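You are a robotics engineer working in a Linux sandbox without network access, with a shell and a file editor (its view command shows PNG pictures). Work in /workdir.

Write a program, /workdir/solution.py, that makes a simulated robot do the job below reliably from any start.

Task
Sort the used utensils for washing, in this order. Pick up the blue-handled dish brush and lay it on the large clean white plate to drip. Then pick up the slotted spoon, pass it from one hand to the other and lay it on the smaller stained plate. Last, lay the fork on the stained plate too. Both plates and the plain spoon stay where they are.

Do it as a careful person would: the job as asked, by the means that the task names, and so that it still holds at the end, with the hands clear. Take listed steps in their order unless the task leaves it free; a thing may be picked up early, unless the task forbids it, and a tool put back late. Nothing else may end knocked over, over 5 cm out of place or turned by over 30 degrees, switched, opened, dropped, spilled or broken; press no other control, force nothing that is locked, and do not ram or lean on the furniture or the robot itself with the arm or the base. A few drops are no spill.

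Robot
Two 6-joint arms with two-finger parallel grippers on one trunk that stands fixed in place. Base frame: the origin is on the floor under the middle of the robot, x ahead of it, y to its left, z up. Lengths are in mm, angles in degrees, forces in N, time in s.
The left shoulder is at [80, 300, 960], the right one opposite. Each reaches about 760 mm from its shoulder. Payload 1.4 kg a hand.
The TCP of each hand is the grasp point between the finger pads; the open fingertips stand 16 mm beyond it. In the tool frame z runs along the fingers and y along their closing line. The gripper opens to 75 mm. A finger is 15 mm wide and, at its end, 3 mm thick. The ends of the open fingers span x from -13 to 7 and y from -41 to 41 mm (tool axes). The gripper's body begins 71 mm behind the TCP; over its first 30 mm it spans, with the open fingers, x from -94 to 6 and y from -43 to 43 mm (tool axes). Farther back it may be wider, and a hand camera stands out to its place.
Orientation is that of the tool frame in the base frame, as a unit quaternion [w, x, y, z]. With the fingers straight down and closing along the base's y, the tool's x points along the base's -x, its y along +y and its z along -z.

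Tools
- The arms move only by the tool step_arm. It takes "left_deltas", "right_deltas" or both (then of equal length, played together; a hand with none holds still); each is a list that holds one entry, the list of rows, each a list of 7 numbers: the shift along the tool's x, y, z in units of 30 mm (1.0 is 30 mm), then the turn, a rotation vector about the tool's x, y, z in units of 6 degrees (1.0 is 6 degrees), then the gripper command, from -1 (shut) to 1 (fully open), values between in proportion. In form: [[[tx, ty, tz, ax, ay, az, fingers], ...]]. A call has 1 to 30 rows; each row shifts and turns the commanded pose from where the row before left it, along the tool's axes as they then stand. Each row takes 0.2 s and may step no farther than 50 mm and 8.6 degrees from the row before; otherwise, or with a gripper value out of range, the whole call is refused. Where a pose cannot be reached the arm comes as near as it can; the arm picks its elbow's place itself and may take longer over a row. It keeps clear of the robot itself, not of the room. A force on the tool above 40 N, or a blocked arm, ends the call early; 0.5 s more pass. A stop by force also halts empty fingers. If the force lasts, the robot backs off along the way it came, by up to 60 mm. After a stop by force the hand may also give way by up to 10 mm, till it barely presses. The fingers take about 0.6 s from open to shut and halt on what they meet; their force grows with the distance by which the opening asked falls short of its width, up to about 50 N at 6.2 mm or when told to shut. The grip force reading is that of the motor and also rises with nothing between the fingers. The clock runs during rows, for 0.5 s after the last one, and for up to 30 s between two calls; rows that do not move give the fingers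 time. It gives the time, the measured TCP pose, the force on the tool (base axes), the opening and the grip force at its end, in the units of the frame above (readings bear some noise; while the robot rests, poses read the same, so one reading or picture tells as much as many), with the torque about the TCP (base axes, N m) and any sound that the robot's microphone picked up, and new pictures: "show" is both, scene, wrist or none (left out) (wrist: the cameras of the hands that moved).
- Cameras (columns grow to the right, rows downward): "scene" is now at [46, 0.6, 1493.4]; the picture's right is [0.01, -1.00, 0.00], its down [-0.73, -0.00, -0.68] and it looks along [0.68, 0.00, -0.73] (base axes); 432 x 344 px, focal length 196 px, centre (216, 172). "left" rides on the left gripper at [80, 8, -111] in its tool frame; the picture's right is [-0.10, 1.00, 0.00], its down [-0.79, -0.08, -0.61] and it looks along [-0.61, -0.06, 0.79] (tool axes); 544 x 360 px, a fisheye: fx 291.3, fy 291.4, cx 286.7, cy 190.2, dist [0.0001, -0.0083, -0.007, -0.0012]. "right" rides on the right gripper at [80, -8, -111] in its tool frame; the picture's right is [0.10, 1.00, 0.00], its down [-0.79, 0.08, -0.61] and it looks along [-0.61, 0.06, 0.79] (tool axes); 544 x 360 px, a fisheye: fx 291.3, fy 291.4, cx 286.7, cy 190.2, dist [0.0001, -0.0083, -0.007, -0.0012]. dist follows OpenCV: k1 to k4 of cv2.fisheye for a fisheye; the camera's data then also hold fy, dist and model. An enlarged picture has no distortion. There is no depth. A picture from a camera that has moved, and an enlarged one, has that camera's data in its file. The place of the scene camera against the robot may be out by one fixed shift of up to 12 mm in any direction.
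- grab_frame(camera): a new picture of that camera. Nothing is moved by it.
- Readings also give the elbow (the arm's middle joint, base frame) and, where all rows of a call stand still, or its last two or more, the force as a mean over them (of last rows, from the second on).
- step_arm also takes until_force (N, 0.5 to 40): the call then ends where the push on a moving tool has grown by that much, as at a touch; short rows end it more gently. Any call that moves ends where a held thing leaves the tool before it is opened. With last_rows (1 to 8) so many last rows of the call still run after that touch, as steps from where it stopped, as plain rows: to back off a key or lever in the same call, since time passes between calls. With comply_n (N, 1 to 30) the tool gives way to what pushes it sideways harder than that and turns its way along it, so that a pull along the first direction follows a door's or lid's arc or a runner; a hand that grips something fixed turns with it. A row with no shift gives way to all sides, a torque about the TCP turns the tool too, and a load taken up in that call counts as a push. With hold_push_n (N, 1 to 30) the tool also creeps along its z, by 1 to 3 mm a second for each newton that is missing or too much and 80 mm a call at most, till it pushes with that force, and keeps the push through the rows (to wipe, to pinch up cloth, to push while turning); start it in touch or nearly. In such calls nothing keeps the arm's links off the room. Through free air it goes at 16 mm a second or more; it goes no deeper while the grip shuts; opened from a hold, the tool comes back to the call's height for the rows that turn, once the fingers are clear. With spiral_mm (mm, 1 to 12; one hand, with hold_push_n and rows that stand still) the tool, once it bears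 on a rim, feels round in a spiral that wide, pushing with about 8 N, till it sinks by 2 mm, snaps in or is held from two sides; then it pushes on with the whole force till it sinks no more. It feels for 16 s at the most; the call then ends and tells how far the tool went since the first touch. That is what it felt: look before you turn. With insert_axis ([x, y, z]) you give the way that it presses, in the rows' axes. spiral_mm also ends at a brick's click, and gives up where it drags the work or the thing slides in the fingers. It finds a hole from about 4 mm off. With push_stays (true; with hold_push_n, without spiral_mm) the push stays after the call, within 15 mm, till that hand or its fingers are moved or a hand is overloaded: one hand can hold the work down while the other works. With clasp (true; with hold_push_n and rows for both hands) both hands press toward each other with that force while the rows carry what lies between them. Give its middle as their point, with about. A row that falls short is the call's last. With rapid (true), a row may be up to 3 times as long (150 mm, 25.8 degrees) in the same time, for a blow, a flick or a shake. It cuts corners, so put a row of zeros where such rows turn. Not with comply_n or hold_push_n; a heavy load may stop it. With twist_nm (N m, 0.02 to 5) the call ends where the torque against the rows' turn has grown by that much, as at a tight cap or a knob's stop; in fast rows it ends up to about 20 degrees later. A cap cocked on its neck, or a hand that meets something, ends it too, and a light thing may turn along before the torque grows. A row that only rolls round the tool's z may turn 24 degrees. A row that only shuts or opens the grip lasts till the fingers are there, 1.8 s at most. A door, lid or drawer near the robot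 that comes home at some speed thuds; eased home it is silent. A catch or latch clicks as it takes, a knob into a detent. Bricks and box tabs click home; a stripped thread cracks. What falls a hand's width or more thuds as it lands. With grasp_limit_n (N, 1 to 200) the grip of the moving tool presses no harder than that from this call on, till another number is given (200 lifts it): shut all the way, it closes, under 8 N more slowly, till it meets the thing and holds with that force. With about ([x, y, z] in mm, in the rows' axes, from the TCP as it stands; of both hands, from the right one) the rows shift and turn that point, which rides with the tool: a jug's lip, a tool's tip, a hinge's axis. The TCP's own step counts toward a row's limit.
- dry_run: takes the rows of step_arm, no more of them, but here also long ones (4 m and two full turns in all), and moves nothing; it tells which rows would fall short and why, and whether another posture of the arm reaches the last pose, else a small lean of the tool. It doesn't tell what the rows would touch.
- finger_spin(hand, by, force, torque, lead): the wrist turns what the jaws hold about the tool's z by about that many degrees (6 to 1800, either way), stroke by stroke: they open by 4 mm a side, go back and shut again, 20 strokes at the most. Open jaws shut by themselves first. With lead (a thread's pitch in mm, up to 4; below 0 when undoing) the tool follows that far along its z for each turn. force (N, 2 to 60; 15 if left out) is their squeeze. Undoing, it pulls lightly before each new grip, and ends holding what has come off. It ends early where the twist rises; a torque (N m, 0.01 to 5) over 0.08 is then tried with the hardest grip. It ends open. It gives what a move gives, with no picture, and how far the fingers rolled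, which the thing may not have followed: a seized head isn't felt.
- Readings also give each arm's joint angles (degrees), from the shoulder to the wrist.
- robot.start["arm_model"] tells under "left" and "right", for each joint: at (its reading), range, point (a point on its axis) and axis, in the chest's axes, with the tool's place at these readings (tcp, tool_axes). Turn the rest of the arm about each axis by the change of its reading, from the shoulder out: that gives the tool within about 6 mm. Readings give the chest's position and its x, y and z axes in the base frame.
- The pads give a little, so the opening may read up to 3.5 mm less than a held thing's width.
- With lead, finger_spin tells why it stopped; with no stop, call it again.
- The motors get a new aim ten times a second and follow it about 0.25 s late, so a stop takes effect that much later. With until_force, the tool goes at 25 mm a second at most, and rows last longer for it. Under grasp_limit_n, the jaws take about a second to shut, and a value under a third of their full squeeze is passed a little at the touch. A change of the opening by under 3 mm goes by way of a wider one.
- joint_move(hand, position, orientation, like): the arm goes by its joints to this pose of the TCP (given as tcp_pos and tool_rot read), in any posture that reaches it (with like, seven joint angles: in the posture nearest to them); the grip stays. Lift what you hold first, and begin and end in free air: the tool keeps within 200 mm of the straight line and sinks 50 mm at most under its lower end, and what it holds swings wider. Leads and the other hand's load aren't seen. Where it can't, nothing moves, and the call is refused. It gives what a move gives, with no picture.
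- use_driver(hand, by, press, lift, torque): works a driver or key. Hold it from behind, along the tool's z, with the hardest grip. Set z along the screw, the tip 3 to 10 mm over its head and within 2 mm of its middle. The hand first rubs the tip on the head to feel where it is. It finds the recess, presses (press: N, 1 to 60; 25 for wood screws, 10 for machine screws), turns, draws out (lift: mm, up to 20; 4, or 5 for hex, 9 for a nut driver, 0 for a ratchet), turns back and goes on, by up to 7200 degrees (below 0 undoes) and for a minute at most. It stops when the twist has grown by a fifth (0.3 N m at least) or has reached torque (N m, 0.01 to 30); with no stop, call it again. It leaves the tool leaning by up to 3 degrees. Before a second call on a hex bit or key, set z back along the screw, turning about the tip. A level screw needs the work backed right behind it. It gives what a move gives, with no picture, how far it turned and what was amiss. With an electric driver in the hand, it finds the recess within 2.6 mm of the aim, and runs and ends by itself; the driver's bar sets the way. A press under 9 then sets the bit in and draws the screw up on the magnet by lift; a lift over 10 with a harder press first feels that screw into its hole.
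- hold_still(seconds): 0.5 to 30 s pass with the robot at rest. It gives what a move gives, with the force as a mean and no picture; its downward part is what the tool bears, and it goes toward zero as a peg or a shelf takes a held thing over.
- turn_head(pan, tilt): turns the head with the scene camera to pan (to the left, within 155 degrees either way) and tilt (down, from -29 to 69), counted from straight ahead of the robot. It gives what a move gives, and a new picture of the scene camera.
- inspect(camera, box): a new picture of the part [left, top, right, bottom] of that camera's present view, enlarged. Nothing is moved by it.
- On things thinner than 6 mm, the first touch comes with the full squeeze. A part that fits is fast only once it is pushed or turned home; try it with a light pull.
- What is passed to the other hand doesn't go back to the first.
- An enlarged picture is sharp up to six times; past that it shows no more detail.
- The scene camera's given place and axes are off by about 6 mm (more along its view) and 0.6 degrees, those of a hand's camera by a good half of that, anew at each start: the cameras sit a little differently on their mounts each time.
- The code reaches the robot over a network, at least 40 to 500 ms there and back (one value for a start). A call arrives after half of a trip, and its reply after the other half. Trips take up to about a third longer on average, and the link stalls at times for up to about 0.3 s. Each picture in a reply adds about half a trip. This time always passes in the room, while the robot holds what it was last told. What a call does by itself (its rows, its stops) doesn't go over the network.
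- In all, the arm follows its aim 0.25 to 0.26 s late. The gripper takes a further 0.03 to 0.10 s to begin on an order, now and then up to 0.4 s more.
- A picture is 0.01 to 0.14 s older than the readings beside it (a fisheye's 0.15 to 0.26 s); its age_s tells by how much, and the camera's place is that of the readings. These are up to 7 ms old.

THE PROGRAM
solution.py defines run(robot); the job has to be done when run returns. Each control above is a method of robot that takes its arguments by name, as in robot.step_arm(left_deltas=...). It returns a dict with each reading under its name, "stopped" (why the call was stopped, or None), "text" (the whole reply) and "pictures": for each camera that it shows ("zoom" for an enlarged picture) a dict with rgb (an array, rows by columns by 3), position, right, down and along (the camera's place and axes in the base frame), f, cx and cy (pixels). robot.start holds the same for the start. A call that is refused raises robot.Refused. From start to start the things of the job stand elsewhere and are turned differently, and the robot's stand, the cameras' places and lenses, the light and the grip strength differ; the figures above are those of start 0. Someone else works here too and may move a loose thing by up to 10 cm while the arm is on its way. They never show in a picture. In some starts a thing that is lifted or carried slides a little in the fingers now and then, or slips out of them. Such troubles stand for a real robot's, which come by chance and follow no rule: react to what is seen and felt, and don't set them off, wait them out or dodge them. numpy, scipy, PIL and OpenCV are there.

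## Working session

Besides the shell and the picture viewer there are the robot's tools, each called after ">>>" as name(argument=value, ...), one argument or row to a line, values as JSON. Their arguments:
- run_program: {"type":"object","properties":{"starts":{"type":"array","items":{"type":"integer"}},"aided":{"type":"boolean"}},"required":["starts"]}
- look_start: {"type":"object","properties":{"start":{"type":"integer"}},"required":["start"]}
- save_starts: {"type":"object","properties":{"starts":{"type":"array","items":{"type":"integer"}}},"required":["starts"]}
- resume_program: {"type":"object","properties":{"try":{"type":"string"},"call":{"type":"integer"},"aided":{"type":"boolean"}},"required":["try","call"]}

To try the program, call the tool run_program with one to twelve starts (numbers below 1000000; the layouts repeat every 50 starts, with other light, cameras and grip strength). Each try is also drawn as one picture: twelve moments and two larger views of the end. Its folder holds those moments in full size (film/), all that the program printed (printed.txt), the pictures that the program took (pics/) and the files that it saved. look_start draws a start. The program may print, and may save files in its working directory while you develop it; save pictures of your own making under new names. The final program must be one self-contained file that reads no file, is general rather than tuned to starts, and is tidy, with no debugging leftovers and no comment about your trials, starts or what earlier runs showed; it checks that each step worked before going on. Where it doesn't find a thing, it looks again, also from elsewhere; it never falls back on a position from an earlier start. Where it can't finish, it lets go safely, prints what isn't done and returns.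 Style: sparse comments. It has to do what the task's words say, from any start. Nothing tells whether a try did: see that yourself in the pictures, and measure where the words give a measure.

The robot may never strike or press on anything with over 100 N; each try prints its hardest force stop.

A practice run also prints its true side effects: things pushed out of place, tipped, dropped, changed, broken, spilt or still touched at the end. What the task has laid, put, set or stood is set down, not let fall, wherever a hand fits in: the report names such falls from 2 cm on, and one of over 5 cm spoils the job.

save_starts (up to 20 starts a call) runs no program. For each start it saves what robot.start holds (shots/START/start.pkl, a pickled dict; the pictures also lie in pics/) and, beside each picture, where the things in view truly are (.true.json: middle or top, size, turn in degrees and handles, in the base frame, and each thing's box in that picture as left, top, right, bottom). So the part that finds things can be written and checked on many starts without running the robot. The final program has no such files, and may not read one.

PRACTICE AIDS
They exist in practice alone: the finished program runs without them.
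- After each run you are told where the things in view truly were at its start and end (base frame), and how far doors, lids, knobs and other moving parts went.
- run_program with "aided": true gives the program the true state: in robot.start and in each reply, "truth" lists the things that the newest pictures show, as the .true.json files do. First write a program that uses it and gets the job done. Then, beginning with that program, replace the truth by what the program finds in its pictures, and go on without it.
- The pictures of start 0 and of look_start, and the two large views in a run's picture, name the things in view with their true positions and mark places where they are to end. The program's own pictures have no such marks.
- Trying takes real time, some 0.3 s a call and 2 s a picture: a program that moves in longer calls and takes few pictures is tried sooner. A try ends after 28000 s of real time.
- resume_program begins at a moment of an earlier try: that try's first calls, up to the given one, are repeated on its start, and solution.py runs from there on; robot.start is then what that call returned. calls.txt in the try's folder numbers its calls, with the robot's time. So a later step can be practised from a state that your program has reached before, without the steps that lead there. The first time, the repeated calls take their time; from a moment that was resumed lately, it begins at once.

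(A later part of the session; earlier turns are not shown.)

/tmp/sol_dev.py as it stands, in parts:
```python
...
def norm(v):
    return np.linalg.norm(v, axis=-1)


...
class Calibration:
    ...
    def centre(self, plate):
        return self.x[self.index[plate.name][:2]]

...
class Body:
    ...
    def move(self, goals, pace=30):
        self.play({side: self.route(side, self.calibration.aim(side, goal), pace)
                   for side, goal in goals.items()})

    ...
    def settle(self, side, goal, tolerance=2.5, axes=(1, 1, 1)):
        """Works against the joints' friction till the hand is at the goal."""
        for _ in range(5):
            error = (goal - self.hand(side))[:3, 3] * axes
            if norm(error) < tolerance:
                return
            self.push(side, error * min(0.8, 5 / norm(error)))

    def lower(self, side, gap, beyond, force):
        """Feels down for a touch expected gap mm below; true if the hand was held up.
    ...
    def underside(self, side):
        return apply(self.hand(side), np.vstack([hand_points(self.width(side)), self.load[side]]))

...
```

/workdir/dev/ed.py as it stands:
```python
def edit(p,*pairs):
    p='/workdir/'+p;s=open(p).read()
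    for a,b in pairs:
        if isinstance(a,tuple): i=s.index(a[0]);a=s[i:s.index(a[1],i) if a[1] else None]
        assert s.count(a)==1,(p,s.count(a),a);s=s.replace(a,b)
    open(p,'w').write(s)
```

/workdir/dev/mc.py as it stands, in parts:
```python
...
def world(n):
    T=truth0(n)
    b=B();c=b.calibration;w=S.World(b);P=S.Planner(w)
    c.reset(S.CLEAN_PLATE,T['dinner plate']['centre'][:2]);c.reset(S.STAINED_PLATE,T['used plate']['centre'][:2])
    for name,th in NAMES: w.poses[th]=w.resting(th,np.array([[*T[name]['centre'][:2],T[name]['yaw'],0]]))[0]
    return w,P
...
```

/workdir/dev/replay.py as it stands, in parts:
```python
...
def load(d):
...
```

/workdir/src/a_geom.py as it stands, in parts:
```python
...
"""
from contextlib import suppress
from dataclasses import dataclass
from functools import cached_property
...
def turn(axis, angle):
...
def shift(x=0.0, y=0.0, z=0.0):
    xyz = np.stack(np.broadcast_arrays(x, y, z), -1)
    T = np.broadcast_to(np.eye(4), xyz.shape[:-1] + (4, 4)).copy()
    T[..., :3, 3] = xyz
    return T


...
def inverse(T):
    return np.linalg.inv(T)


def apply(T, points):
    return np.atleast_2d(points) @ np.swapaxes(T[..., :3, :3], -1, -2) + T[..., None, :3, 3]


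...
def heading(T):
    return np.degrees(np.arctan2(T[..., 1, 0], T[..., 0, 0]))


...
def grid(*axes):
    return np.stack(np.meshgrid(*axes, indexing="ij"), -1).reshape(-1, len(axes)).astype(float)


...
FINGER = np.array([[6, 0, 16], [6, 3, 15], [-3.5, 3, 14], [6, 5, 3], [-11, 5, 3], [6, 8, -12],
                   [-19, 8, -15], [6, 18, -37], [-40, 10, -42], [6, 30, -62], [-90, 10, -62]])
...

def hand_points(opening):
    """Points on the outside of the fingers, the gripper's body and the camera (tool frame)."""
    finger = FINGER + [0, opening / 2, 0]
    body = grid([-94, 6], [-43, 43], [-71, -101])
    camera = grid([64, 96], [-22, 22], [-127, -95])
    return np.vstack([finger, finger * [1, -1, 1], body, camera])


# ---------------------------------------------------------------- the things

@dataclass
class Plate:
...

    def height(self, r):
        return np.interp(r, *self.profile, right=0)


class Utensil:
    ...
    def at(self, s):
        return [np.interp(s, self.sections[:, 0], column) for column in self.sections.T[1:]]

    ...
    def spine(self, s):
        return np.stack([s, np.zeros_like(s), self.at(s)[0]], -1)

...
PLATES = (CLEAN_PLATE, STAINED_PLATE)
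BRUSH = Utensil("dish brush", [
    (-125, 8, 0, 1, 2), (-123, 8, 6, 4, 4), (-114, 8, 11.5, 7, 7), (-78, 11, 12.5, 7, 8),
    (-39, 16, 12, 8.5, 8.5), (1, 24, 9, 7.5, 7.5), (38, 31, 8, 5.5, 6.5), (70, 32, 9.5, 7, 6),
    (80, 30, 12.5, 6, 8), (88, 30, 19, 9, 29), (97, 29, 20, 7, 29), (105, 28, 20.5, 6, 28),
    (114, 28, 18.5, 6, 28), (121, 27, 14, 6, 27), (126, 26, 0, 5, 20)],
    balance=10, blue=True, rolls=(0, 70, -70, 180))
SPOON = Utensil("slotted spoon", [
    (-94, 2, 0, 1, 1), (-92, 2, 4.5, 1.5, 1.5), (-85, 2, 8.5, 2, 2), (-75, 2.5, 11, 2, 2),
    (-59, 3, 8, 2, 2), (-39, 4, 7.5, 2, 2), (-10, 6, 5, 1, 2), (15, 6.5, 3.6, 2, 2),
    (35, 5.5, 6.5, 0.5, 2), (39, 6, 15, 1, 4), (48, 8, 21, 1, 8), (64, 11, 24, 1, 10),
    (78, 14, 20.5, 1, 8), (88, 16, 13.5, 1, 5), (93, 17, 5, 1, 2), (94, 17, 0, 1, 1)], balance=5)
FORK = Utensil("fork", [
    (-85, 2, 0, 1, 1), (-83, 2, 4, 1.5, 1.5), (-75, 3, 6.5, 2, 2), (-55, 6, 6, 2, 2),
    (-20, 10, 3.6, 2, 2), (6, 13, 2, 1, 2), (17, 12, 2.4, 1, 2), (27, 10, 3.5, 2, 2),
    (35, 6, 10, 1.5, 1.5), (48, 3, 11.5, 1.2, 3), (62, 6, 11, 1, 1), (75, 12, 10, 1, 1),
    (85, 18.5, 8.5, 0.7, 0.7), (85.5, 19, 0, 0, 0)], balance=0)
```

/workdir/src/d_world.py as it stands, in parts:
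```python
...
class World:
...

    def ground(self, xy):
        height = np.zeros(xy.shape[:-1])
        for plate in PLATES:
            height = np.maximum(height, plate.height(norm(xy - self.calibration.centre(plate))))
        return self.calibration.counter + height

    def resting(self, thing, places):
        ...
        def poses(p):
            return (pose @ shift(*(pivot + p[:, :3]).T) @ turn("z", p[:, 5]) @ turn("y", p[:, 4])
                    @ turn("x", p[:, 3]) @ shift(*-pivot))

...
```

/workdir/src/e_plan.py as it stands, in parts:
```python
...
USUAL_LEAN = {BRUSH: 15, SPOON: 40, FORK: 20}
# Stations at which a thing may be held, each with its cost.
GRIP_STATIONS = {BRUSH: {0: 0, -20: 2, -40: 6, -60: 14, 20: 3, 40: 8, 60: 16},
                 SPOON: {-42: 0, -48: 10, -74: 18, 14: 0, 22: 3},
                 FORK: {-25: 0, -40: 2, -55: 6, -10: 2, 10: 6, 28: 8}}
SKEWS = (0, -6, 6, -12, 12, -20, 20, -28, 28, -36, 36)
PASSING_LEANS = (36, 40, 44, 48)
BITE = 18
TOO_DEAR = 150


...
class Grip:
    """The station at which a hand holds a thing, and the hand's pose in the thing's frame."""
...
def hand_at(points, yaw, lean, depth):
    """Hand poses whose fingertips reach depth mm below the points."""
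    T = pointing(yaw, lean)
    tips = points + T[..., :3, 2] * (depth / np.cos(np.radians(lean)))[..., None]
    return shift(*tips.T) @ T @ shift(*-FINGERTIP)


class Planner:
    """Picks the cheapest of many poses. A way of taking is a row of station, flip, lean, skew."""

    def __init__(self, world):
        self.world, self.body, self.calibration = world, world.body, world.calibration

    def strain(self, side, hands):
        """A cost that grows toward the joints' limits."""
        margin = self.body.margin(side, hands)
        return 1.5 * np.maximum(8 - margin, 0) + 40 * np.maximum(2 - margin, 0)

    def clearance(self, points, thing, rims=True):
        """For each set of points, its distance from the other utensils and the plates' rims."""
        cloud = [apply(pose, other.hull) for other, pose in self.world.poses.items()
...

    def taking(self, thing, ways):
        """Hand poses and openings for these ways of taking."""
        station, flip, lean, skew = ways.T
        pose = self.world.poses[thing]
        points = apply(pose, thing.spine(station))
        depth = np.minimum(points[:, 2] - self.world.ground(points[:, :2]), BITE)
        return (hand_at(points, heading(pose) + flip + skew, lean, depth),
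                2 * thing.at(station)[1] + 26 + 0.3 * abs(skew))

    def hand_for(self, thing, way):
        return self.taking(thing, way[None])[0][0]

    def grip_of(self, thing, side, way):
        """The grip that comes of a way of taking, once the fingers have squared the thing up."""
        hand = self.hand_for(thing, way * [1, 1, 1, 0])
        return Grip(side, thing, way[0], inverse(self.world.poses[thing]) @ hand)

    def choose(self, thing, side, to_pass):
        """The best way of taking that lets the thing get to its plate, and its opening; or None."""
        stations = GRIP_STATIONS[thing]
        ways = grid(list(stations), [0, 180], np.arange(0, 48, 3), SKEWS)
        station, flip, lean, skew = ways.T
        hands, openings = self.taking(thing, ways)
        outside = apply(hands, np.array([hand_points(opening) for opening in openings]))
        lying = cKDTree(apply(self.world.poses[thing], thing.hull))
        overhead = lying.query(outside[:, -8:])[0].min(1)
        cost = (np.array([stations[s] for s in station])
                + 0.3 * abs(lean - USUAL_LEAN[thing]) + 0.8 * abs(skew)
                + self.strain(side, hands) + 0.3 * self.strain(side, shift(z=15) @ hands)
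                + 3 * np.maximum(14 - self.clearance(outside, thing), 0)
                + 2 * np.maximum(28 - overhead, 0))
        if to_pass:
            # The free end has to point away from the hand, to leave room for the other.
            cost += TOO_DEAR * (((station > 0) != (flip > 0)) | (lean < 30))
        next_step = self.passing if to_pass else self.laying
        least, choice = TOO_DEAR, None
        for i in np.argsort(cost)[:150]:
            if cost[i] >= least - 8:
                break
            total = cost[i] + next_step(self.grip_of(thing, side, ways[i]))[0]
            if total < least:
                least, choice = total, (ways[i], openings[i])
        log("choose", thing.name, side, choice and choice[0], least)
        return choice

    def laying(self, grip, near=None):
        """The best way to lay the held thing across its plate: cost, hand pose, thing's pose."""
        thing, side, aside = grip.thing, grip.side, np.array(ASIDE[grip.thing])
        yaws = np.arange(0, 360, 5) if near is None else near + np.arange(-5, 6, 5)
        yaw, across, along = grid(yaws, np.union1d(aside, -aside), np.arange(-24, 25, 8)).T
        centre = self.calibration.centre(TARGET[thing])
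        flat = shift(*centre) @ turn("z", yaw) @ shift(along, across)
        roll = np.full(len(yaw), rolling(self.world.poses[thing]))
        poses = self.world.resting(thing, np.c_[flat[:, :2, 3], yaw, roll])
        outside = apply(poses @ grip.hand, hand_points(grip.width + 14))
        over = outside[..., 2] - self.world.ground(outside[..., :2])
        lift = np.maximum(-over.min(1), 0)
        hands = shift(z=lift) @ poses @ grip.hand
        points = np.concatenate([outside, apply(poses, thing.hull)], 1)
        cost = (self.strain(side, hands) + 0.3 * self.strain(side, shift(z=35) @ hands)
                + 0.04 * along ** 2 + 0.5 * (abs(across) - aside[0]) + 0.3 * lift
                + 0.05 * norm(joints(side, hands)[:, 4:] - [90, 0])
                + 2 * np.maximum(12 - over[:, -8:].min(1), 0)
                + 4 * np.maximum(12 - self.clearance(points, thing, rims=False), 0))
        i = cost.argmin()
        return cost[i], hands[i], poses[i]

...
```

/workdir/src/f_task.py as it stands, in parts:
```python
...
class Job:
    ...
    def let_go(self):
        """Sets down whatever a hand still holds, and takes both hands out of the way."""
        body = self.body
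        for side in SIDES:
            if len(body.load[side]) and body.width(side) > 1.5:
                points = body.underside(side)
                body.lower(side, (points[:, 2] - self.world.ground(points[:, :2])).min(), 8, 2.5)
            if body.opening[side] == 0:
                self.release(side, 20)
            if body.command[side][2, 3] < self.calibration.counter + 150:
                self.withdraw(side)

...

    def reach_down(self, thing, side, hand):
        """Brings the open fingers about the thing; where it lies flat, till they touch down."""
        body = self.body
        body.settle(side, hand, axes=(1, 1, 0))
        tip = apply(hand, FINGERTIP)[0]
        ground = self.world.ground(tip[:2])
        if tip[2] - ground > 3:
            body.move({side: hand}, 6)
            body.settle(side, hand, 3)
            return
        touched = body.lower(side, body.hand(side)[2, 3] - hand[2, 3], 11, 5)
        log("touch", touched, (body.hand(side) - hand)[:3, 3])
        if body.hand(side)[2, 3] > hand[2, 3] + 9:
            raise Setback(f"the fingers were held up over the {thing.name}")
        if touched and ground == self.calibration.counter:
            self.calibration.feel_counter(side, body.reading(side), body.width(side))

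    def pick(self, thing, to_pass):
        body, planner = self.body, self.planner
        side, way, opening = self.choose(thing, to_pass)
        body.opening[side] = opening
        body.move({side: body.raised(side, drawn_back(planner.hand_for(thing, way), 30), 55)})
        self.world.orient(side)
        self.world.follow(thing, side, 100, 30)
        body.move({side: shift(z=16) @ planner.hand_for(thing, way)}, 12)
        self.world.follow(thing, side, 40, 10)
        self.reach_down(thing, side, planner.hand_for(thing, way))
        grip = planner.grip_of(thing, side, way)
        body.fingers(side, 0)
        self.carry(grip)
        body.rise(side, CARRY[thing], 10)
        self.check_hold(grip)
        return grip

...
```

View /workdir/runs/017_start67/film.png

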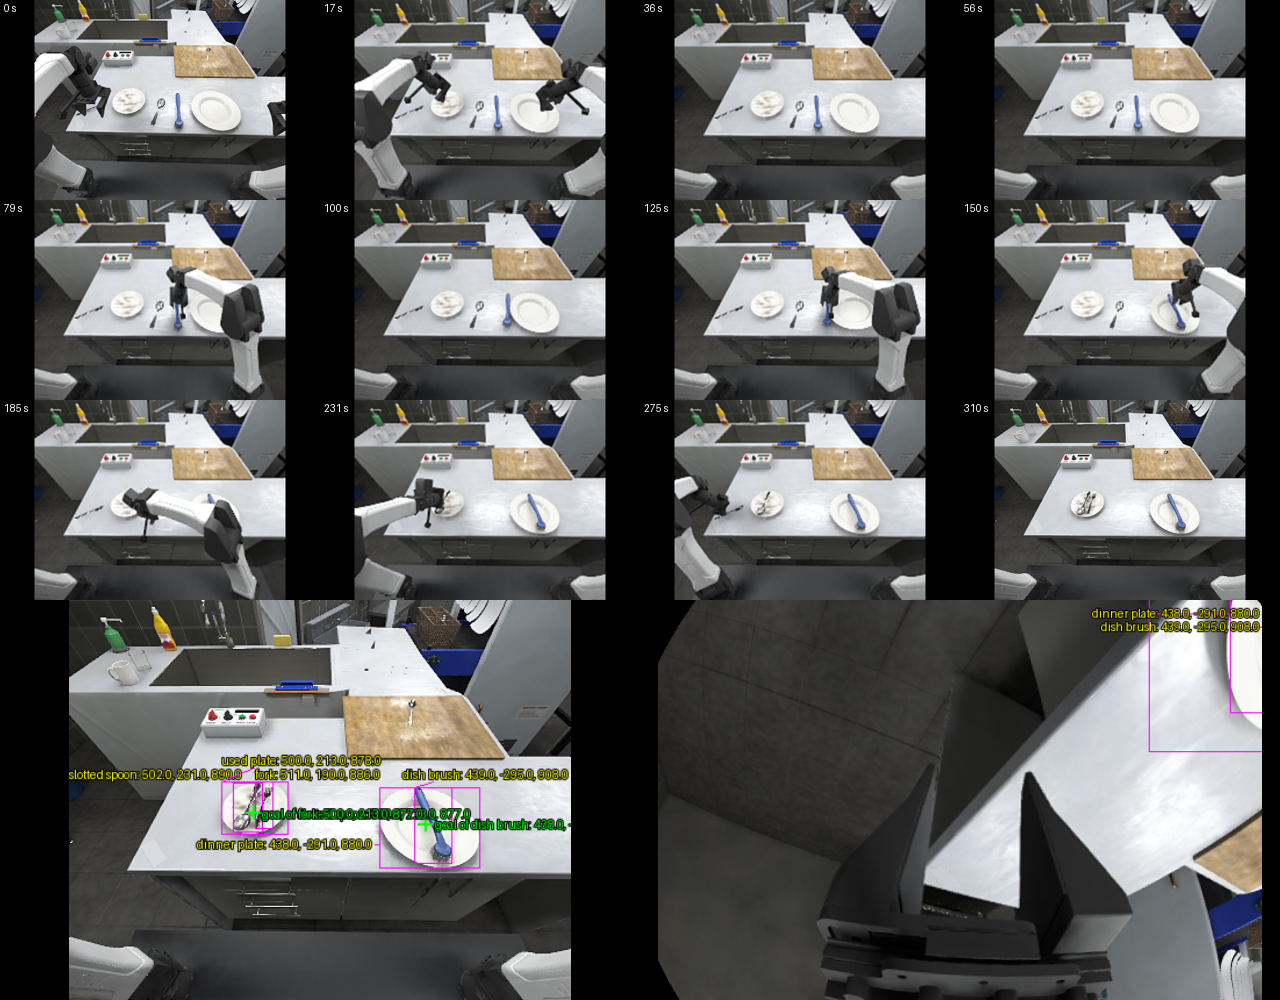

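```bash
cd /workdir; cat dev/calls.py; python3 - <<'E'
import pickle
s,c=pickle.load(open('runs/017_start67/rec.pkl','rb'))
last={}
for i,(n,k,r) in enumerate(c):
    for t in r.get('truth') or []:
        if t['name'] in('dinner plate','dish brush'):
            v=(tuple(t['middle']),t.get('turn'))
            if last.get(t['name'])!=v: print(i+1,n,t['name'],v); last[t['name']]=v
E
python3 dev/calls.py 017_start67 73 86 right
```

```text
import sys,pickle,numpy as np
d=sys.argv[1];a,b=int(sys.argv[2]),int(sys.argv[3]);side=sys.argv[4];name=sys.argv[5] if len(sys.argv)>5 else None
start,calls=pickle.load(open('runs/%s/rec.pkl'%d,'rb'))
for i in range(a-1,b):
    n,k,r=calls[i]
    t=[(t['centre'],t['yaw'],t['tilt']) for t in r.get('truth') or [] if name and name in t['name']]
    print(i+1,n[:5],r.get('time'),len(k.get(side+'_deltas',[[]])[0]),r.get(side+'_tcp_pos'),'F',r.get(side+'_ft_force'),'w',r.get(side+'_width'),r.get(side+'_gripper_force'),r['stopped'] or '',*t)
73 grab_ None 0 None F None w None None 
74 step_ 114.8 6 [467.4, -143.4, 913.4] F [-2.0, -0.1, 0.7] w 44.0 0.0 
75 grab_ None 0 None F None w None None 
76 step_ 117.0 3 [468.7, -147.7, 911.7] F [-2.2, -0.9, -0.5] w 44.0 0.0 
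77 step_ 118.9 5 [470.5, -146.6, 909.5] F [4.3, 1.8, 8.4] w 44.0 0.4 
78 step_ 120.2 3 [471.5, -146.8, 908.9] F [3.6, 0.8, 8.8] w 44.0 0.4 
79 step_ 121.5 3 [472.9, -145.7, 905.2] F [1.4, 1.1, 9.1] w 44.0 0.1 
80 step_ 122.8 3 [474.0, -145.1, 900.9] F [1.8, 1.3, 9.1] w 44.0 0.0 
81 step_ 124.1 3 [474.8, -144.3, 896.0] F [2.4, 1.8, 8.6] w 44.0 0.1 
82 step_ 125.4 3 [474.9, -144.0, 894.4] F [3.3, 2.7, 9.1] w 44.0 0.0 
83 step_ 127.3 5 [472.9, -150.9, 893.9] F [3.5, 1.4, 8.7] w 20.3 54.3 
84 step_ 130.2 11 [472.5, -151.9, 943.6] F [-1.9, -0.2, -2.7] w 20.3 54.1 
85 step_ 132.9 10 [451.5, -292.5, 938.1] F [5.1, 1.2, 0.0] w 20.3 54.1 
86 inspe None 0 None F None w None None Traceback (most recent call last):
  File "<stdin>", line 7, in <module>
KeyError: 'middle'
```

```bash
cd /workdir; grep -v ' rim ' runs/017_start74/log.txt | sed -n 16,75p;  python3 - <<'E'
import pickle
s,c=pickle.load(open('runs/017_start74/rec.pkl','rb'))
last={}
for i,(n,k,r) in enumerate(c):
    for t in r.get('truth') or []:
        if t['name'] in('slotted spoon',):
            v=(tuple(t['middle']),t.get('turn'))
            if last.get(t['name'])!=v: print(i+1,n,t['name'],v); last[t['name']]=v
E
```

```text
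 66 lay touch [-1.1 -0.7 -1.4]
 71 find dish brush 0.79 0.00
 71 lies_on dish brush [130.3 120.8   4.9]
 73 find slotted spoon 0.72 0.00
 73 choose slotted spoon right [ 14. 180.  39.   0.] 1.53
 77 follow slotted spoon 0.59 [0.3 0.2 0.1] -0.72
 79 follow slotted spoon 0.50 [ 0.3 -1.1  0. ] 0.05
 85 touch True [0.8 1.6 0.7]
 86 hold right 8.00 7.31
 88 hold right 0.00 7.31
 88 SETBACK slotted spoon: the right hand does not hold the slotted spoon
101 find slotted spoon 0.75 2.54
101 choose slotted spoon right [ 14. 180.  39.   0.] 1.52
105 follow slotted spoon 0.62 [27.4 88.4 -0. ] -15.91
105 SETBACK slotted spoon: the slotted spoon is no longer where it was
117 find slotted spoon 0.70 -3.45
117 choose slotted spoon right [ 14. 180.  45.  20.] 21.97
121 follow slotted spoon 0.65 [-2.4  0.5  0.4] -0.27
123 follow slotted spoon 0.53 [-1.6 -0.7  0. ] 0.79
129 touch True [ 1.9  1.2 -0. ]
130 hold right 9.00 7.31
132 hold right 0.20 7.31
132 SETBACK slotted spoon: the right hand does not hold the slotted spoon
146 find slotted spoon 0.73 0.72
146 choose slotted spoon right [ 14. 180.  42.   0.] 1.83
150 follow slotted spoon 0.67 [-1.2  0.  -0. ] -0.07
152 follow slotted spoon 0.57 [ 1.1 -0.7  0. ] -0.09
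161 touch True [-0.6 -0.7  0.5]
162 hold right 8.20 7.31
163 hold right 8.20 7.31
163 passing 1.23 [426.5 -26.  918.9] -90.00
167 hold right 8.10 7.31
168 in_air slotted spoon 0.82 [ 2.3 -0.8 -0.1 -1.  -1.5 -0.2]
168 hold right 8.10 7.57
172 in_air slotted spoon 0.69 [-2.9  0.9  3.2  0.3  0.3  0.4]
174 in_air slotted spoon 0.71 [-2.2  1.1  0.4  0.5 -0.5  0.1]
174 hold right 8.10 7.57
176 taker off [-0.4 -0.8  1.7]
177 hold left 22.00 18.62
178 hold left 22.00 18.62
181 hold left 22.00 18.62
182 in_air slotted spoon 0.83 [ 2.9 -6.   0.3  0.6  1.4  0.4]
182 hold left 22.00 19.69
182 laying 0.56 [475.1 243.5 883.9] -5.00
185 hold left 22.00 19.69
186 in_air slotted spoon 0.70 [-1.1  2.7  0.1 -0.8 -0.1  0.6]
186 hold left 22.00 19.28
190 hold left 22.00 19.28
198 lay touch [16.7 -1.9 -4.8]
204 find slotted spoon 0.77 0.72
204 lies_on slotted spoon [ 74.2 115.5  29.2]
206 find fork 0.80 0.00
206 choose fork left [-25. 180.  21.   0.] 3.40
209 follow fork 0.84 [-0.4  2.5 -0.5] 0.32
211 follow fork 0.85 [-1.3  2.8  0. ] -0.28
217 touch True [ 0.7 -0.9 -1.9]
218 hold left 8.80 7.89
219 hold left 8.80 7.89
219 laying 3.09 [478.1 286.3 880.5] 180.00
222 hold left 8.80 7.89Traceback (most recent call last):
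  File "<stdin>", line 7, in <module>
KeyError: 'middle'
```

```bash
cd /workdir; python3 dev/calls.py 017_start67 70 86 right brush;  python3 dev/calls.py 017_start67 70 86 right dinner | cut -d' ' -f1,16-; python3 dev/calls.py 017_start74 80 90 right slotted;  python3 dev/calls.py 017_start74 186 201 left slotted; ls runs/017_start67/pics | sed -n 1,200p | tr '\n' ' '
```

```text
70 inspe None 0 None F None w None None  ([464.0, -148.0, 888.0], 170.0, 0)
71 step_ 111.4 24 [442.3, -142.5, 949.8] F [-2.8, -1.8, -0.7] w 44.0 0.1  ([464.0, -148.0, 888.0], 170.0, 0)
72 grab_ None 0 None F None w None None  ([464.0, -148.0, 888.0], 170.0, 0)
73 grab_ None 0 None F None w None None  ([464.0, -148.0, 888.0], 170.0, 0)
74 step_ 114.8 6 [467.4, -143.4, 913.4] F [-2.0, -0.1, 0.7] w 44.0 0.0  ([464.0, -148.0, 888.0], 170.0, 0)
75 grab_ None 0 None F None w None None  ([464.0, -148.0, 888.0], 170.0, 0)
76 step_ 117.0 3 [468.7, -147.7, 911.7] F [-2.2, -0.9, -0.5] w 44.0 0.0  ([464.0, -148.0, 888.0], 170.0, 0)
77 step_ 118.9 5 [470.5, -146.6, 909.5] F [4.3, 1.8, 8.4] w 44.0 0.4  ([464.0, -148.0, 888.0], 170.0, 0)
78 step_ 120.2 3 [471.5, -146.8, 908.9] F [3.6, 0.8, 8.8] w 44.0 0.4  ([464.0, -148.0, 888.0], 170.0, 0)
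79 step_ 121.5 3 [472.9, -145.7, 905.2] F [1.4, 1.1, 9.1] w 44.0 0.1  ([464.0, -148.0, 888.0], 170.0, 0)
80 step_ 122.8 3 [474.0, -145.1, 900.9] F [1.8, 1.3, 9.1] w 44.0 0.0  ([464.0, -148.0, 888.0], 170.0, 0)
81 step_ 124.1 3 [474.8, -144.3, 896.0] F [2.4, 1.8, 8.6] w 44.0 0.1  ([464.0, -148.0, 888.0], 170.0, 0)
82 step_ 125.4 3 [474.9, -144.0, 894.4] F [3.3, 2.7, 9.1] w 44.0 0.0  ([464.0, -148.0, 888.0], 170.0, 0)
83 step_ 127.3 5 [472.9, -150.9, 893.9] F [3.5, 1.4, 8.7] w 20.3 54.3  ([463.0, -152.0, 888.0], 168.0, 3)
84 step_ 130.2 11 [472.5, -151.9, 943.6] F [-1.9, -0.2, -2.7] w 20.3 54.1  ([462.0, -153.0, 936.0], 169.0, 3)
85 step_ 132.9 10 [451.5, -292.5, 938.1] F [5.1, 1.2, 0.0] w 20.3 54.1  ([440.0, -292.0, 932.0], 179.0, 5)
86 inspe None 0 None F None w None None  ([440.0, -292.0, 932.0], 179.0, 5)
70 0)
71 ([444.0, -293.0, 880.0], -99.0, 0)
72 0)
73 0)
74 ([444.0, -293.0, 880.0], -99.0, 0)
75 0)
76 ([444.0, -293.0, 880.0], -99.0, 0)
77 ([443.0, -293.0, 881.0], -100.0, 0)
78 ([441.0, -292.0, 882.0], -101.0, 1)
79 ([440.0, -291.0, 887.0], -102.0, 5)
80 ([440.0, -289.0, 894.0], -103.0, 10)
81 ([441.0, -286.0, 901.0], -103.0, 16)
82 ([441.0, -284.0, 904.0], -103.0, 19)
83 ([441.0, -285.0, 903.0], -103.0, 18)
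84 ([438.0, -291.0, 880.0], -104.0, 0)
85 ([438.0, -291.0, 880.0], -104.0, 0)
86 0)
80 step_ 125.1 4 [496.8, -2.6, 900.5] F [-0.2, 0.2, 1.6] w 32.5 0.1  ([514.0, -11.0, 878.0], 176.0, 0)
81 step_ 126.4 2 [497.2, -2.0, 896.2] F [0.3, 0.6, 2.3] w 32.5 0.1  ([514.0, -11.0, 878.0], 176.0, 0)
82 step_ 127.5 2 [496.6, -2.9, 892.8] F [0.4, -0.2, 0.6] w 32.5 0.0  ([514.0, -11.0, 878.0], 176.0, 0)
83 step_ 128.6 2 [496.6, -2.6, 892.2] F [-1.3, -0.4, 2.9] w 32.5 0.3  ([514.0, -11.0, 878.0], 176.0, 0)
84 step_ 129.7 2 [496.6, -2.5, 892.0] F [-0.3, 0.7, 5.2] w 32.5 0.7  ([514.0, -11.0, 878.0], 176.0, 0)
85 step_ 130.8 2 [496.7, -2.5, 891.8] F [0.0, 1.5, 7.5] w 32.5 0.2  ([514.0, -11.0, 878.0], 176.0, 0)
86 step_ 132.8 5 [499.0, -2.5, 891.7] F [0.9, 2.5, 5.3] w 8.0 51.5  ([515.0, -10.0, 878.0], 176.0, 0)
87 step_ 135.3 9 [496.5, -4.1, 924.8] F [0.2, 0.6, -2.9] w 8.0 51.4  ([512.0, -12.0, 909.0], 176.0, 2)
88 step_ 136.8 4 [496.9, -4.2, 936.3] F [-0.2, -0.2, -2.4] w 0.0 39.3  ([511.0, -2.0, 878.0], 171.0, 0)
89 step_ 138.8 5 [496.8, -3.5, 938.9] F [2.0, 1.7, -1.7] w 19.8 0.0  ([511.0, -2.0, 878.0], 171.0, 0)
90 step_ 140.1 3 [497.8, -3.6, 961.7] F [-0.2, -1.0, -0.8] w 19.8 0.0  ([511.0, -2.0, 878.0], 171.0, 0)
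186 inspe None 0 None F None w None None  ([474.0, 245.0, 920.0], -6.0, 5)
187 step_ 360.3 6 [406.8, 254.7, 907.9] F [-0.3, 0.5, 0.9] w 22.0 51.3  ([477.0, 248.0, 900.0], -6.0, 4)
188 step_ 361.6 3 [406.4, 254.7, 905.1] F [-1.6, 0.7, 0.3] w 22.0 51.3  ([477.0, 248.0, 897.0], -6.0, 5)
189 step_ 363.0 3 [406.2, 254.6, 901.8] F [-3.9, 0.6, -1.2] w 22.0 51.4  ([476.0, 248.0, 893.0], -6.0, 5)
190 step_ 364.3 3 [410.4, 253.8, 901.9] F [-3.3, 1.4, -1.4] w 22.0 51.1  ([480.0, 247.0, 893.0], -6.0, 5)
191 step_ 365.4 2 [414.6, 252.9, 902.0] F [-0.7, 0.5, 0.0] w 22.0 50.9  ([485.0, 247.0, 894.0], -6.0, 4)
192 step_ 366.6 2 [416.2, 252.8, 901.4] F [1.4, 0.1, 1.5] w 22.0 50.6  ([487.0, 246.0, 894.0], -6.0, 4)
193 step_ 367.7 2 [418.3, 252.5, 900.0] F [-0.3, 0.0, 1.0] w 22.0 50.6  ([489.0, 246.0, 893.0], -6.0, 4)
194 step_ 368.8 2 [419.5, 252.3, 898.4] F [0.1, 0.4, 2.3] w 22.0 51.3  ([490.0, 246.0, 893.0], -6.0, 3)
195 step_ 369.9 2 [419.9, 252.1, 895.4] F [-0.9, 1.4, 2.6] w 22.0 50.9  ([490.0, 246.0, 891.0], -6.0, 2)
196 step_ 371.0 2 [421.2, 251.9, 892.8] F [-0.3, -0.5, 3.1] w 22.0 51.1  ([492.0, 246.0, 890.0], -6.0, 1)
197 step_ 372.2 2 [423.8, 251.6, 892.0] F [-0.8, -0.1, 3.5] w 22.0 51.4  ([494.0, 245.0, 890.0], -6.0, 0)
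198 step_ 373.3 2 [426.9, 251.5, 891.1] F [-0.5, 1.3, 3.8] w 22.0 50.8  ([498.0, 245.0, 891.0], -6.0, 1)
199 step_ 375.4 5 [426.8, 251.4, 889.5] F [-0.4, 1.3, 3.2] w 36.0 0.1  ([498.0, 245.0, 891.0], -6.0, 2)
200 step_ 377.3 6 [427.3, 251.7, 948.9] F [-0.6, 0.7, -2.9] w 36.0 0.0  ([498.0, 245.0, 891.0], -6.0, 2)
201 step_ 378.6 3 [427.2, 251.6, 954.2] F [0.1, 0.6, -1.9] w 36.0 0.1  ([498.0, 245.0, 891.0], -6.0, 2)
000_left.json 000_left.png 000_right.json 000_right.png 000_scene.json 000_scene.png 002_scene.json 002_scene.png 003_zoom.json 003_zoom.png 004_zoom.json 004_zoom.png 005_zoom.json 005_zoom.png 006_zoom.json 006_zoom.png 009_zoom.json 009_zoom.png 010_zoom.json 010_zoom.png 011_zoom.json 011_zoom.png 012_zoom.json 012_zoom.png 014_zoom.json 014_zoom.png 015_zoom.json 015_zoom.png 018_zoom.json 018_zoom.png 019_zoom.json 019_zoom.png 023_zoom.json 023_zoom.png 024_zoom.json 024_zoom.png 025_left.json 025_left.png 026_right.json 026_right.png 029_zoom.json 029_zoom.png 030_zoom.json 030_zoom.png 031_zoom.json 031_zoom.png 032_zoom.json 032_zoom.png 033_zoom.json 033_zoom.png 034_zoom.json 034_zoom.png 035_zoom.json 035_zoom.png 036_zoom.json 036_zoom.png 038_zoom.json 038_zoom.png 039_zoom.json 039_zoom.png 040_zoom.json 040_zoom.png 041_zoom.json 041_zoom.png 043_zoom.json 043_zoom.png 044_zoom.json 044_zoom.png 045_zoom.json 045_zoom.png 046_zoom.json 046_zoom.png 048_zoom.json 048_zoom.png 049_zoom.json 049_zoom.png 050_zoom.json 050_zoom.png 051_zoom.json 051_zoom.png 053_zoom.json 053_zoom.png 054_zoom.json 054_zoom.png 055_zoom.json 055_zoom.png 056_zoom.json 056_zoom.png 059_right.json 059_right.png 060_right.json 060_right.png 062_right.json 062_right.png 078_zoom.json 078_zoom.png 079_zoom.json 079_zoom.png 080_zoom.json 080_zoom.png 081_zoom.json 081_zoom.png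 082_zoom.json 082_zoom.png 083_zoom.json 083_zoom.png 084_zoom.json 084_zoom.png 088_right.json 088_right.png 089_right.json 089_right.png 091_right.json 091_right.png 105_zoom.json 105_zoom.png 106_zoom.json 106_zoom.png 107_right.json 107_right.png 108_zoom.json 108_zoom.png 110_zoom.json 110_zoom.png 111_zoom.json 111_zoom.png 112_right.json 112_right.png 113_zoom.json 113_zoom.png 126_zoom.json 126_zoom.png 127_zoom.json 127_zoom.png 128_zoom.json 128_zoom.png 129_zoom.json 129_zoom.png 130_zoom.json 130_zoom.png 131_zoom.json 131_zoom.png 135_right.json 135_right.png 136_right.json 136_right.png 138_right.json 138_right.png 152_right.json 152_right.png 153_zoom.json 153_zoom.png 156_left.json 156_left.png 158_left.json 158_left.png 160_left.json 160_left.png 170_zoom.json 170_zoom.png 173_zoom.json 173_zoom.png 174_left.json 174_left.png 175_zoom.json 175_zoom.png 189_zoom.json 189_zoom.png 190_zoom.json 190_zoom.png 191_zoom.json 191_zoom.png 192_zoom.json 192_zoom.png 195_left.json 195_left.png 196_left.json 196_left.png 198_left.json 198_left.png 211_zoom.json 211_zoom.png 212_left.json 212_left.png 213_zoom.json 213_zoom.png 227_zoom.json 227_zoom.png 229_zoom.json 229_zoom.png 230_zoom.json 230_zoom.png 231_zoom.json 231_zoom.png 232_zoom.json 232_zoom.png 233_zoom.json 233_zoom.png 234_zoom.json 234_zoom.png 
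```

```bash
cd /workdir; cat > dev/events.py <<'E'
import sys,glob,pickle,numpy as np
for pat in sys.argv[1:]:
  for d in sorted(glob.glob('runs/%s_*'%pat),key=lambda d:int(d.split('start')[1])):
    try: s,c=pickle.load(open(d+'/rec.pkl','rb'))
    except Exception: continue
    o=[]
    for name in ('dinner plate','used plate'):
        T=[(i+1,t) for i,(n,k,r) in enumerate(c) for t in r.get('truth') or [] if t['name']==name]
        if not T: continue
        p0=np.array(T[0][1]['centre'])
        way=np.linalg.norm((np.array(T[-1][1]['centre'])-p0)[:2]); i,t=max(T,key=lambda a:a[1]['tilt'])
        if way>3.5 or t['tilt']>2: o.append('%s way %.0f tilt %d@%d'%(name,way,t['tilt'],i))
    if o: print(d[5:],*o)
E
python3 dev/events.py 009 010 011 012 013 016 017; cat dev/ed.py; cat dev/mc.py
```

```text
012_start9 used plate way 6 tilt 0@1
013_start35 dinner plate way 79 tilt 0@1
017_start67 dinner plate way 6 tilt 19@82
def edit(p,*pairs):
    p='/workdir/'+p;s=open(p).read()
    for a,b in pairs:
        if isinstance(a,tuple): i=s.index(a[0]);a=s[i:s.index(a[1],i) if a[1] else None]
        assert s.count(a)==1,(p,s.count(a),a);s=s.replace(a,b)
    open(p,'w').write(s)
import sys,time;sys.path.insert(0,'/workdir/dev')
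from replay import *
S=module()
class B(S.Body):
    def __init__(s): s.calibration=S.Calibration();s.calibration.x[s.calibration.index['counter']]=868
NAMES=(('dish brush',S.BRUSH),('slotted spoon',S.SPOON),('fork',S.FORK))
def world(n):
    T=truth0(n)
    b=B();c=b.calibration;w=S.World(b);P=S.Planner(w)
    c.reset(S.CLEAN_PLATE,T['dinner plate']['centre'][:2]);c.reset(S.STAINED_PLATE,T['used plate']['centre'][:2])
    for name,th in NAMES: w.poses[th]=w.resting(th,np.array([[*T[name]['centre'][:2],T[name]['yaw'],0]]))[0]
    return w,P
def cost(P,th,side):
    S.LOG.clear()
    for sd in (side,S.OTHER[side]):
        c=P.choose(th,sd,th is S.SPOON)
        if c: return float(S.LOG[-1].split()[-1])+(200 if sd!=side else 0),c[0]
    return 999,None
def free(w,P,th,pose):
    pts=S.apply(pose,th.hull)
    if P.clearance(pts[None],th)[0]<8: return False
    return all((S.norm(pts[:,:2]-w.calibration.centre(p))>p.radius).all() for p in S.PLATES)
if __name__=='__main__':
    rng=np.random.default_rng(int(sys.argv[1]));bad=0;tot=0
    for n in range(40):
        out=[]
        for name,th in NAMES:
            w,P=world(n);side='left' if th is S.FORK else 'right'
            for _,o in NAMES:
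                if o is th: break
                w.poses.pop(o)
            p0=w.poses[th];out.append('%s %.0f'%(name[:4],cost(P,th,side)[0]))
            for k in range(3):
                for _ in range(200):
                    a=rng.uniform(0,6.28);d=rng.uniform(55,100);yaw=S.heading(p0)+rng.uniform(-20,20)
                    pl=np.array([[p0[0,3]+d*np.cos(a),p0[1,3]+d*np.sin(a),yaw,0]])
                    pose=w.resting(th,pl)[0]
                    if free(w,P,th,pose): break
                else: continue
                w.poses[th]=pose;c,way=cost(P,th,side);tot+=1
                if c>60: out.append('[%s c%.0f %s]'%(pl[0,:3].round(),c,way));bad+=c>900
        print(n,' '.join(out),flush=True)
    print(bad,tot)
```

```bash
cd /workdir; cat runs/01[2367]_*/log.txt | python3 -c "
import sys,re,numpy as np
np.set_printoptions(precision=1,suppress=True,linewidth=170)
A={'lay':[],'touch':[],'taker':[]}
for l in sys.stdin:
    w=l.split()
    if len(w)>1 and w[1] in A and '[' in l:
        A[w[1]].append([float(x) for x in re.findall(r'-?[\d.]+',l[l.index('['):])])
for k,v in A.items():
    v=np.array(v);r=np.hypot(v[:,0],v[:,1]);print(k,len(v),'lateral pct',np.percentile(r,[50,80,95,100]),'z',np.percentile(v[:,2],[0,5,50,95,100]));print(v[np.argsort(-r)[:6]].tolist())
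"
```

```text
lay 111 lateral pct [ 3.3  7.6 12.2 16.8] z [-8.8 -5.1 -1.2  1.5  3.9]
[[16.7, -1.9, -4.8], [14.7, -4.2, -3.2], [14.7, -2.3, -4.2], [13.5, -4.7, 1.8], [13.7, -3.1, -2.9], [11.9, -4.7, -0.5]]
touch 93 lateral pct [2.8 4.3 5.7 6.9] z [-9.  -1.7  0.6  1.8  2.2]
[[6.1, 3.3, -1.2], [5.8, 1.6, 1.0], [5.9, 1.0, 1.4], [4.0, 4.4, 0.6], [5.5, 1.8, 0.5], [5.6, 0.9, 1.9]]
taker 38 lateral pct [0.7 1.1 1.6 2.1] z [-2.9 -2.   0.   2.   2.2]
[[-1.3, -1.6, -0.1], [0.9, 1.3, 0.6], [0.5, 1.5, 1.4], [-0.3, 1.5, 0.0], [-1.3, -0.8, -0.1], [1.1, 0.6, -2.0]]
```

```bash
cd /workdir; cp -r src dev/src_v2; cd dev; python3 - <<'E'
from ed import edit
edit('src/a_geom.py',
(('def hand_points(opening):','\n\n# ---------------------------------------------------------------- the things'),
'''def hand_points(opening):
    """Points on the outside of the fingers, the gripper's body and the camera (tool frame)."""
    body = grid([-94, 6], [-43, 43], [-71, -101])
    camera = grid([64, 96], [-22, 22], [-127, -95])
    sides = np.repeat([1, -1, 0], [len(FINGER), len(FINGER), len(body) + len(camera)])
    spread = np.multiply.outer(opening, np.outer(sides, [0, 0.5, 0]))
    return np.vstack([FINGER, FINGER * [1, -1, 1], body, camera]) + spread
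'''),
('''    def height(self, r):
        return np.interp(r, *self.profile, right=0)
''','''    def height(self, r, margin):
        return np.where(r < self.radius + margin, np.interp(r + margin, *self.profile), 0)
'''))
edit('src/d_world.py',
('''    def ground(self, xy):
        height = np.zeros(xy.shape[:-1])
        for plate in PLATES:
            height = np.maximum(height, plate.height(norm(xy - self.calibration.centre(plate))))
        return self.calibration.counter + height
''','''    def ground(self, xy, margin=0):
        """The greatest height of counter or plates within the margin of each place."""
        heights = [plate.height(norm(xy - self.calibration.centre(plate)), margin)
                   for plate in PLATES]
        return self.calibration.counter + np.max(heights, 0)

    def headroom(self, points, margin=0):
        return points[..., 2] - self.ground(points[..., :2], margin)
'''))
edit('src/e_plan.py',
('''GRIP_STATIONS = {BRUSH: {0: 0, -20: 2, -40: 6, -60: 14, 20: 3, 40: 8, 60: 16},
                 SPOON: {-42: 0, -48: 10, -74: 18, 14: 0, 22: 3},
                 FORK: {-25: 0, -40: 2, -55: 6, -10: 2, 10: 6, 28: 8}}
''','''GRIP_STATIONS = {BRUSH: {0: 0, -20: 2, -40: 6, -60: 14, 20: 3, 40: 8, 60: 16},
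                 SPOON: {-42: 0, -48: 10, -74: 18, 14: 0, 22: 3},
                 FORK: {-25: 0, -40: 2, -55: 6, -72: 20, -10: 2, 10: 6, 28: 8}}
SPARE_OPENINGS = (26, 14)
'''),
('''BITE = 18
''','''BITE = 18
RIM_MARGIN = 4
'''),
('''    """Picks the cheapest of many poses. A way of taking is a row of station, flip, lean, skew."""
''','''    """Picks the cheapest of many poses.

    A way of taking is a row of station, flip, lean, skew and the spare opening of the fingers.
    """
'''),
('''        self.world, self.body, self.calibration = world, world.body, world.calibration
''','''        self.world, self.body, self.calibration = world, world.body, world.calibration
        self.tried = Counter()
'''),
(('    def taking(self, thing, ways):','        if to_pass:'),
'''    def taking(self, thing, ways):
        """For these ways: hand poses, openings, and how far the tips get below the thing's middle."""
        station, flip, lean, skew, spare = ways.T
        pose = self.world.poses[thing]
        points = apply(pose, thing.spine(station))
        yaw = heading(pose) + flip + skew
        openings = 2 * thing.at(station)[1] + spare + 0.3 * abs(skew)
        depth = np.minimum(self.world.headroom(points), BITE)
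        for _ in range(2):
            outside = apply(hand_at(points, yaw, lean, depth), hand_points(openings))
            depth = depth + np.minimum(self.world.headroom(outside, RIM_MARGIN).min(1), 0)
        return hand_at(points, yaw, lean, depth), openings, depth

    def hand_for(self, thing, way):
        return self.taking(thing, way[None])[0][0]

    def grip_of(self, thing, side, way):
        """The grip that comes of a way of taking, once the fingers have squared the thing up."""
        station, _, _, skew, _ = way
        pose = self.world.poses[thing]
        point = shift(*apply(pose, thing.spine(station))[0])
        squared = point @ turn("z", skew) @ inverse(point) @ pose
        return Grip(side, thing, station, inverse(squared) @ self.hand_for(thing, way))

    def choose(self, thing, side, to_pass):
        """The best way of taking that lets the thing get to its plate, and its opening; or None."""
        stations = GRIP_STATIONS[thing]
        ways = grid(list(stations), [0, 180], np.arange(0, 48, 3), SKEWS, SPARE_OPENINGS)
        station, flip, lean, skew, spare = ways.T
        hands, openings, depth = self.taking(thing, ways)
        height, _, thickness, _ = thing.at(station)
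        shallow = np.maximum(np.minimum(thickness + 3, height - 1.5) - depth, 0)
        outside = apply(hands, hand_points(openings))
        lying = cKDTree(apply(self.world.poses[thing], thing.hull))
        overhead = lying.query(outside[:, -8:])[0].min(1)
        cost = (np.array([stations[s] + 4 * self.tried[thing, s] for s in station])
                + 0.3 * abs(lean - USUAL_LEAN[thing]) + 0.8 * abs(skew) + (spare.max() - spare)
                + 10 * shallow
                + self.strain(side, hands) + 0.3 * self.strain(side, shift(z=15) @ hands)
                + 3 * np.maximum(14 - self.clearance(outside, thing), 0)
                + 2 * np.maximum(28 - overhead, 0))
'''),
('''        over = outside[..., 2] - self.world.ground(outside[..., :2])
''','''        over = self.world.headroom(outside)
'''))
edit('src/a_geom.py',('from contextlib import suppress\n','from collections import Counter\nfrom contextlib import suppress\n'))
edit('src/f_task.py',
('''                points = body.underside(side)
                body.lower(side, (points[:, 2] - self.world.ground(points[:, :2])).min(), 8, 2.5)
''','''                body.lower(side, self.world.headroom(body.underside(side)).min(), 8, 2.5)
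'''),
(('    def reach_down(self, thing, side, hand):','        touched = body.lower('),
'''    def reach_down(self, thing, side, hand):
        """Brings the open fingers about the thing; where it lies flat, till they touch down.

        A plate is touched only in its well, since a push on its rim would tip it.
        """
        body = self.body
        body.settle(side, hand, axes=(1, 1, 0))
        fingers = apply(hand, hand_points(body.opening[side]))
        gaps = self.world.headroom(fingers, RIM_MARGIN)
        level = fingers[gaps.argmin(), 2] - gaps.min() - self.calibration.counter
        if gaps.min() > 2 or level > 8:
            body.move({side: hand}, 6)
            body.settle(side, hand, 2.5)
            return
'''),
('''        if touched and ground == self.calibration.counter:''','''        if touched and level < 1:'''),
('''        grip = planner.grip_of(thing, side, way)
''','''        grip = planner.grip_of(thing, side, way)
        planner.tried[thing, grip.station] += 1
'''))
E
cd ..; sed -n '/def choose/,/def laying/p' src/e_plan.py; cat dev/replay.py
```

```text
    def choose(self, thing, side, to_pass):
        """The best way of taking that lets the thing get to its plate, and its opening; or None."""
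        stations = GRIP_STATIONS[thing]
        ways = grid(list(stations), [0, 180], np.arange(0, 48, 3), SKEWS, SPARE_OPENINGS)
        station, flip, lean, skew, spare = ways.T
        hands, openings, depth = self.taking(thing, ways)
        height, _, thickness, _ = thing.at(station)
        shallow = np.maximum(np.minimum(thickness + 3, height - 1.5) - depth, 0)
        outside = apply(hands, hand_points(openings))
        lying = cKDTree(apply(self.world.poses[thing], thing.hull))
        overhead = lying.query(outside[:, -8:])[0].min(1)
        cost = (np.array([stations[s] + 4 * self.tried[thing, s] for s in station])
                + 0.3 * abs(lean - USUAL_LEAN[thing]) + 0.8 * abs(skew) + (spare.max() - spare)
                + 10 * shallow
                + self.strain(side, hands) + 0.3 * self.strain(side, shift(z=15) @ hands)
                + 3 * np.maximum(14 - self.clearance(outside, thing), 0)
                + 2 * np.maximum(28 - overhead, 0))
        if to_pass:
            # The free end has to point away from the hand, to leave room for the other.
            cost += TOO_DEAR * (((station > 0) != (flip > 0)) | (lean < 30))
        next_step = self.passing if to_pass else self.laying
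        least, choice = TOO_DEAR, None
        for i in np.argsort(cost)[:150]:
            if cost[i] >= least - 8:
                break
            total = cost[i] + next_step(self.grip_of(thing, side, ways[i]))[0]
            if total < least:
                least, choice = total, (ways[i], openings[i])
        log("choose", thing.name, side, choice and choice[0], least)
        return choice

    def laying(self, grip, near=None):
import pickle,glob,hashlib,cv2,numpy as np,os,json,importlib.util,sys
class End(BaseException): pass
def load(d):
    start,calls=pickle.load(open(d+'/rec.pkl','rb'))
    files={}
    for f in glob.glob(d+'/pics/*.png'):
        im=np.ascontiguousarray(cv2.imread(f)[...,::-1]);files[hashlib.md5(im.tobytes()).hexdigest()]=(f,im)
    for r in [start]+[c[2] for c in calls]:
        for p in r['pictures'].values():
            p['file'],p['rgb']=files[p['rgb']]
    return start,calls
class Replay:
    replay=True
    class Refused(Exception): pass
    def __init__(s,d,stop=None): s.start,s.calls=load(d);s.n=0;s.stop=stop or len(s.calls)
    def __getattr__(s,name):
        def call(**k):
            if s.n>=s.stop: raise End('end')
            c=s.calls[s.n]
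            if c[0]!=name: raise End('diverged at %d: %s vs %s'%(s.n+1,name,c[0]))
            s.n+=1;return c[2]
        return call
def module(path=None,tail=None):
    src=open(path).read() if path else ''.join(open(f).read() for f in sorted(glob.glob('/workdir/src/[a-z]_*.py')))+open('/workdir/dev/tail_common.py').read()+(open('/workdir/dev/%s.py'%tail).read() if tail else '')
    import types;m=types.ModuleType('sol');sys.modules['sol']=m
    open('/tmp/sol_dev.py','w').write(src)
    exec(compile(src,'/tmp/sol_dev.py','exec'),m.__dict__);return m
def truth0(n):
    T={}
    for c in ('scene','left','right'):
        f='/workdir/shots/%d/pics/000_%s.true.json'%(n%50,c)
        if os.path.exists(f): T.update({t['name']:t for t in json.load(open(f))['things']})
    return T
def draw(S,view,thing,pose,col=(0,0,255),im=None,n=60):
    im=np.ascontiguousarray(view.rgb[...,::-1]).astype(np.uint8) if im is None else im
    eye=(np.linalg.inv(pose)@view.pose)[:3,3]
    uv=view.pixels(S.apply(pose,thing.outline(eye[None],n)[0]))
    for u,v in uv:
        if 0<=u<im.shape[1]-1 and 0<=v<im.shape[0]-1: im[int(round(v)),int(round(u))]=col
    return im
def picview(S,f,camera='scene'):
    p=json.load(open(f[:-4]+'.json'));p['rgb']=cv2.imread(f)[...,::-1]
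    T=np.eye(4);T[:3,3]=p['position'];T[:3,:3]=np.c_[p['right'],p['down'],p['along']]
    return S.View(camera,p,T)
```

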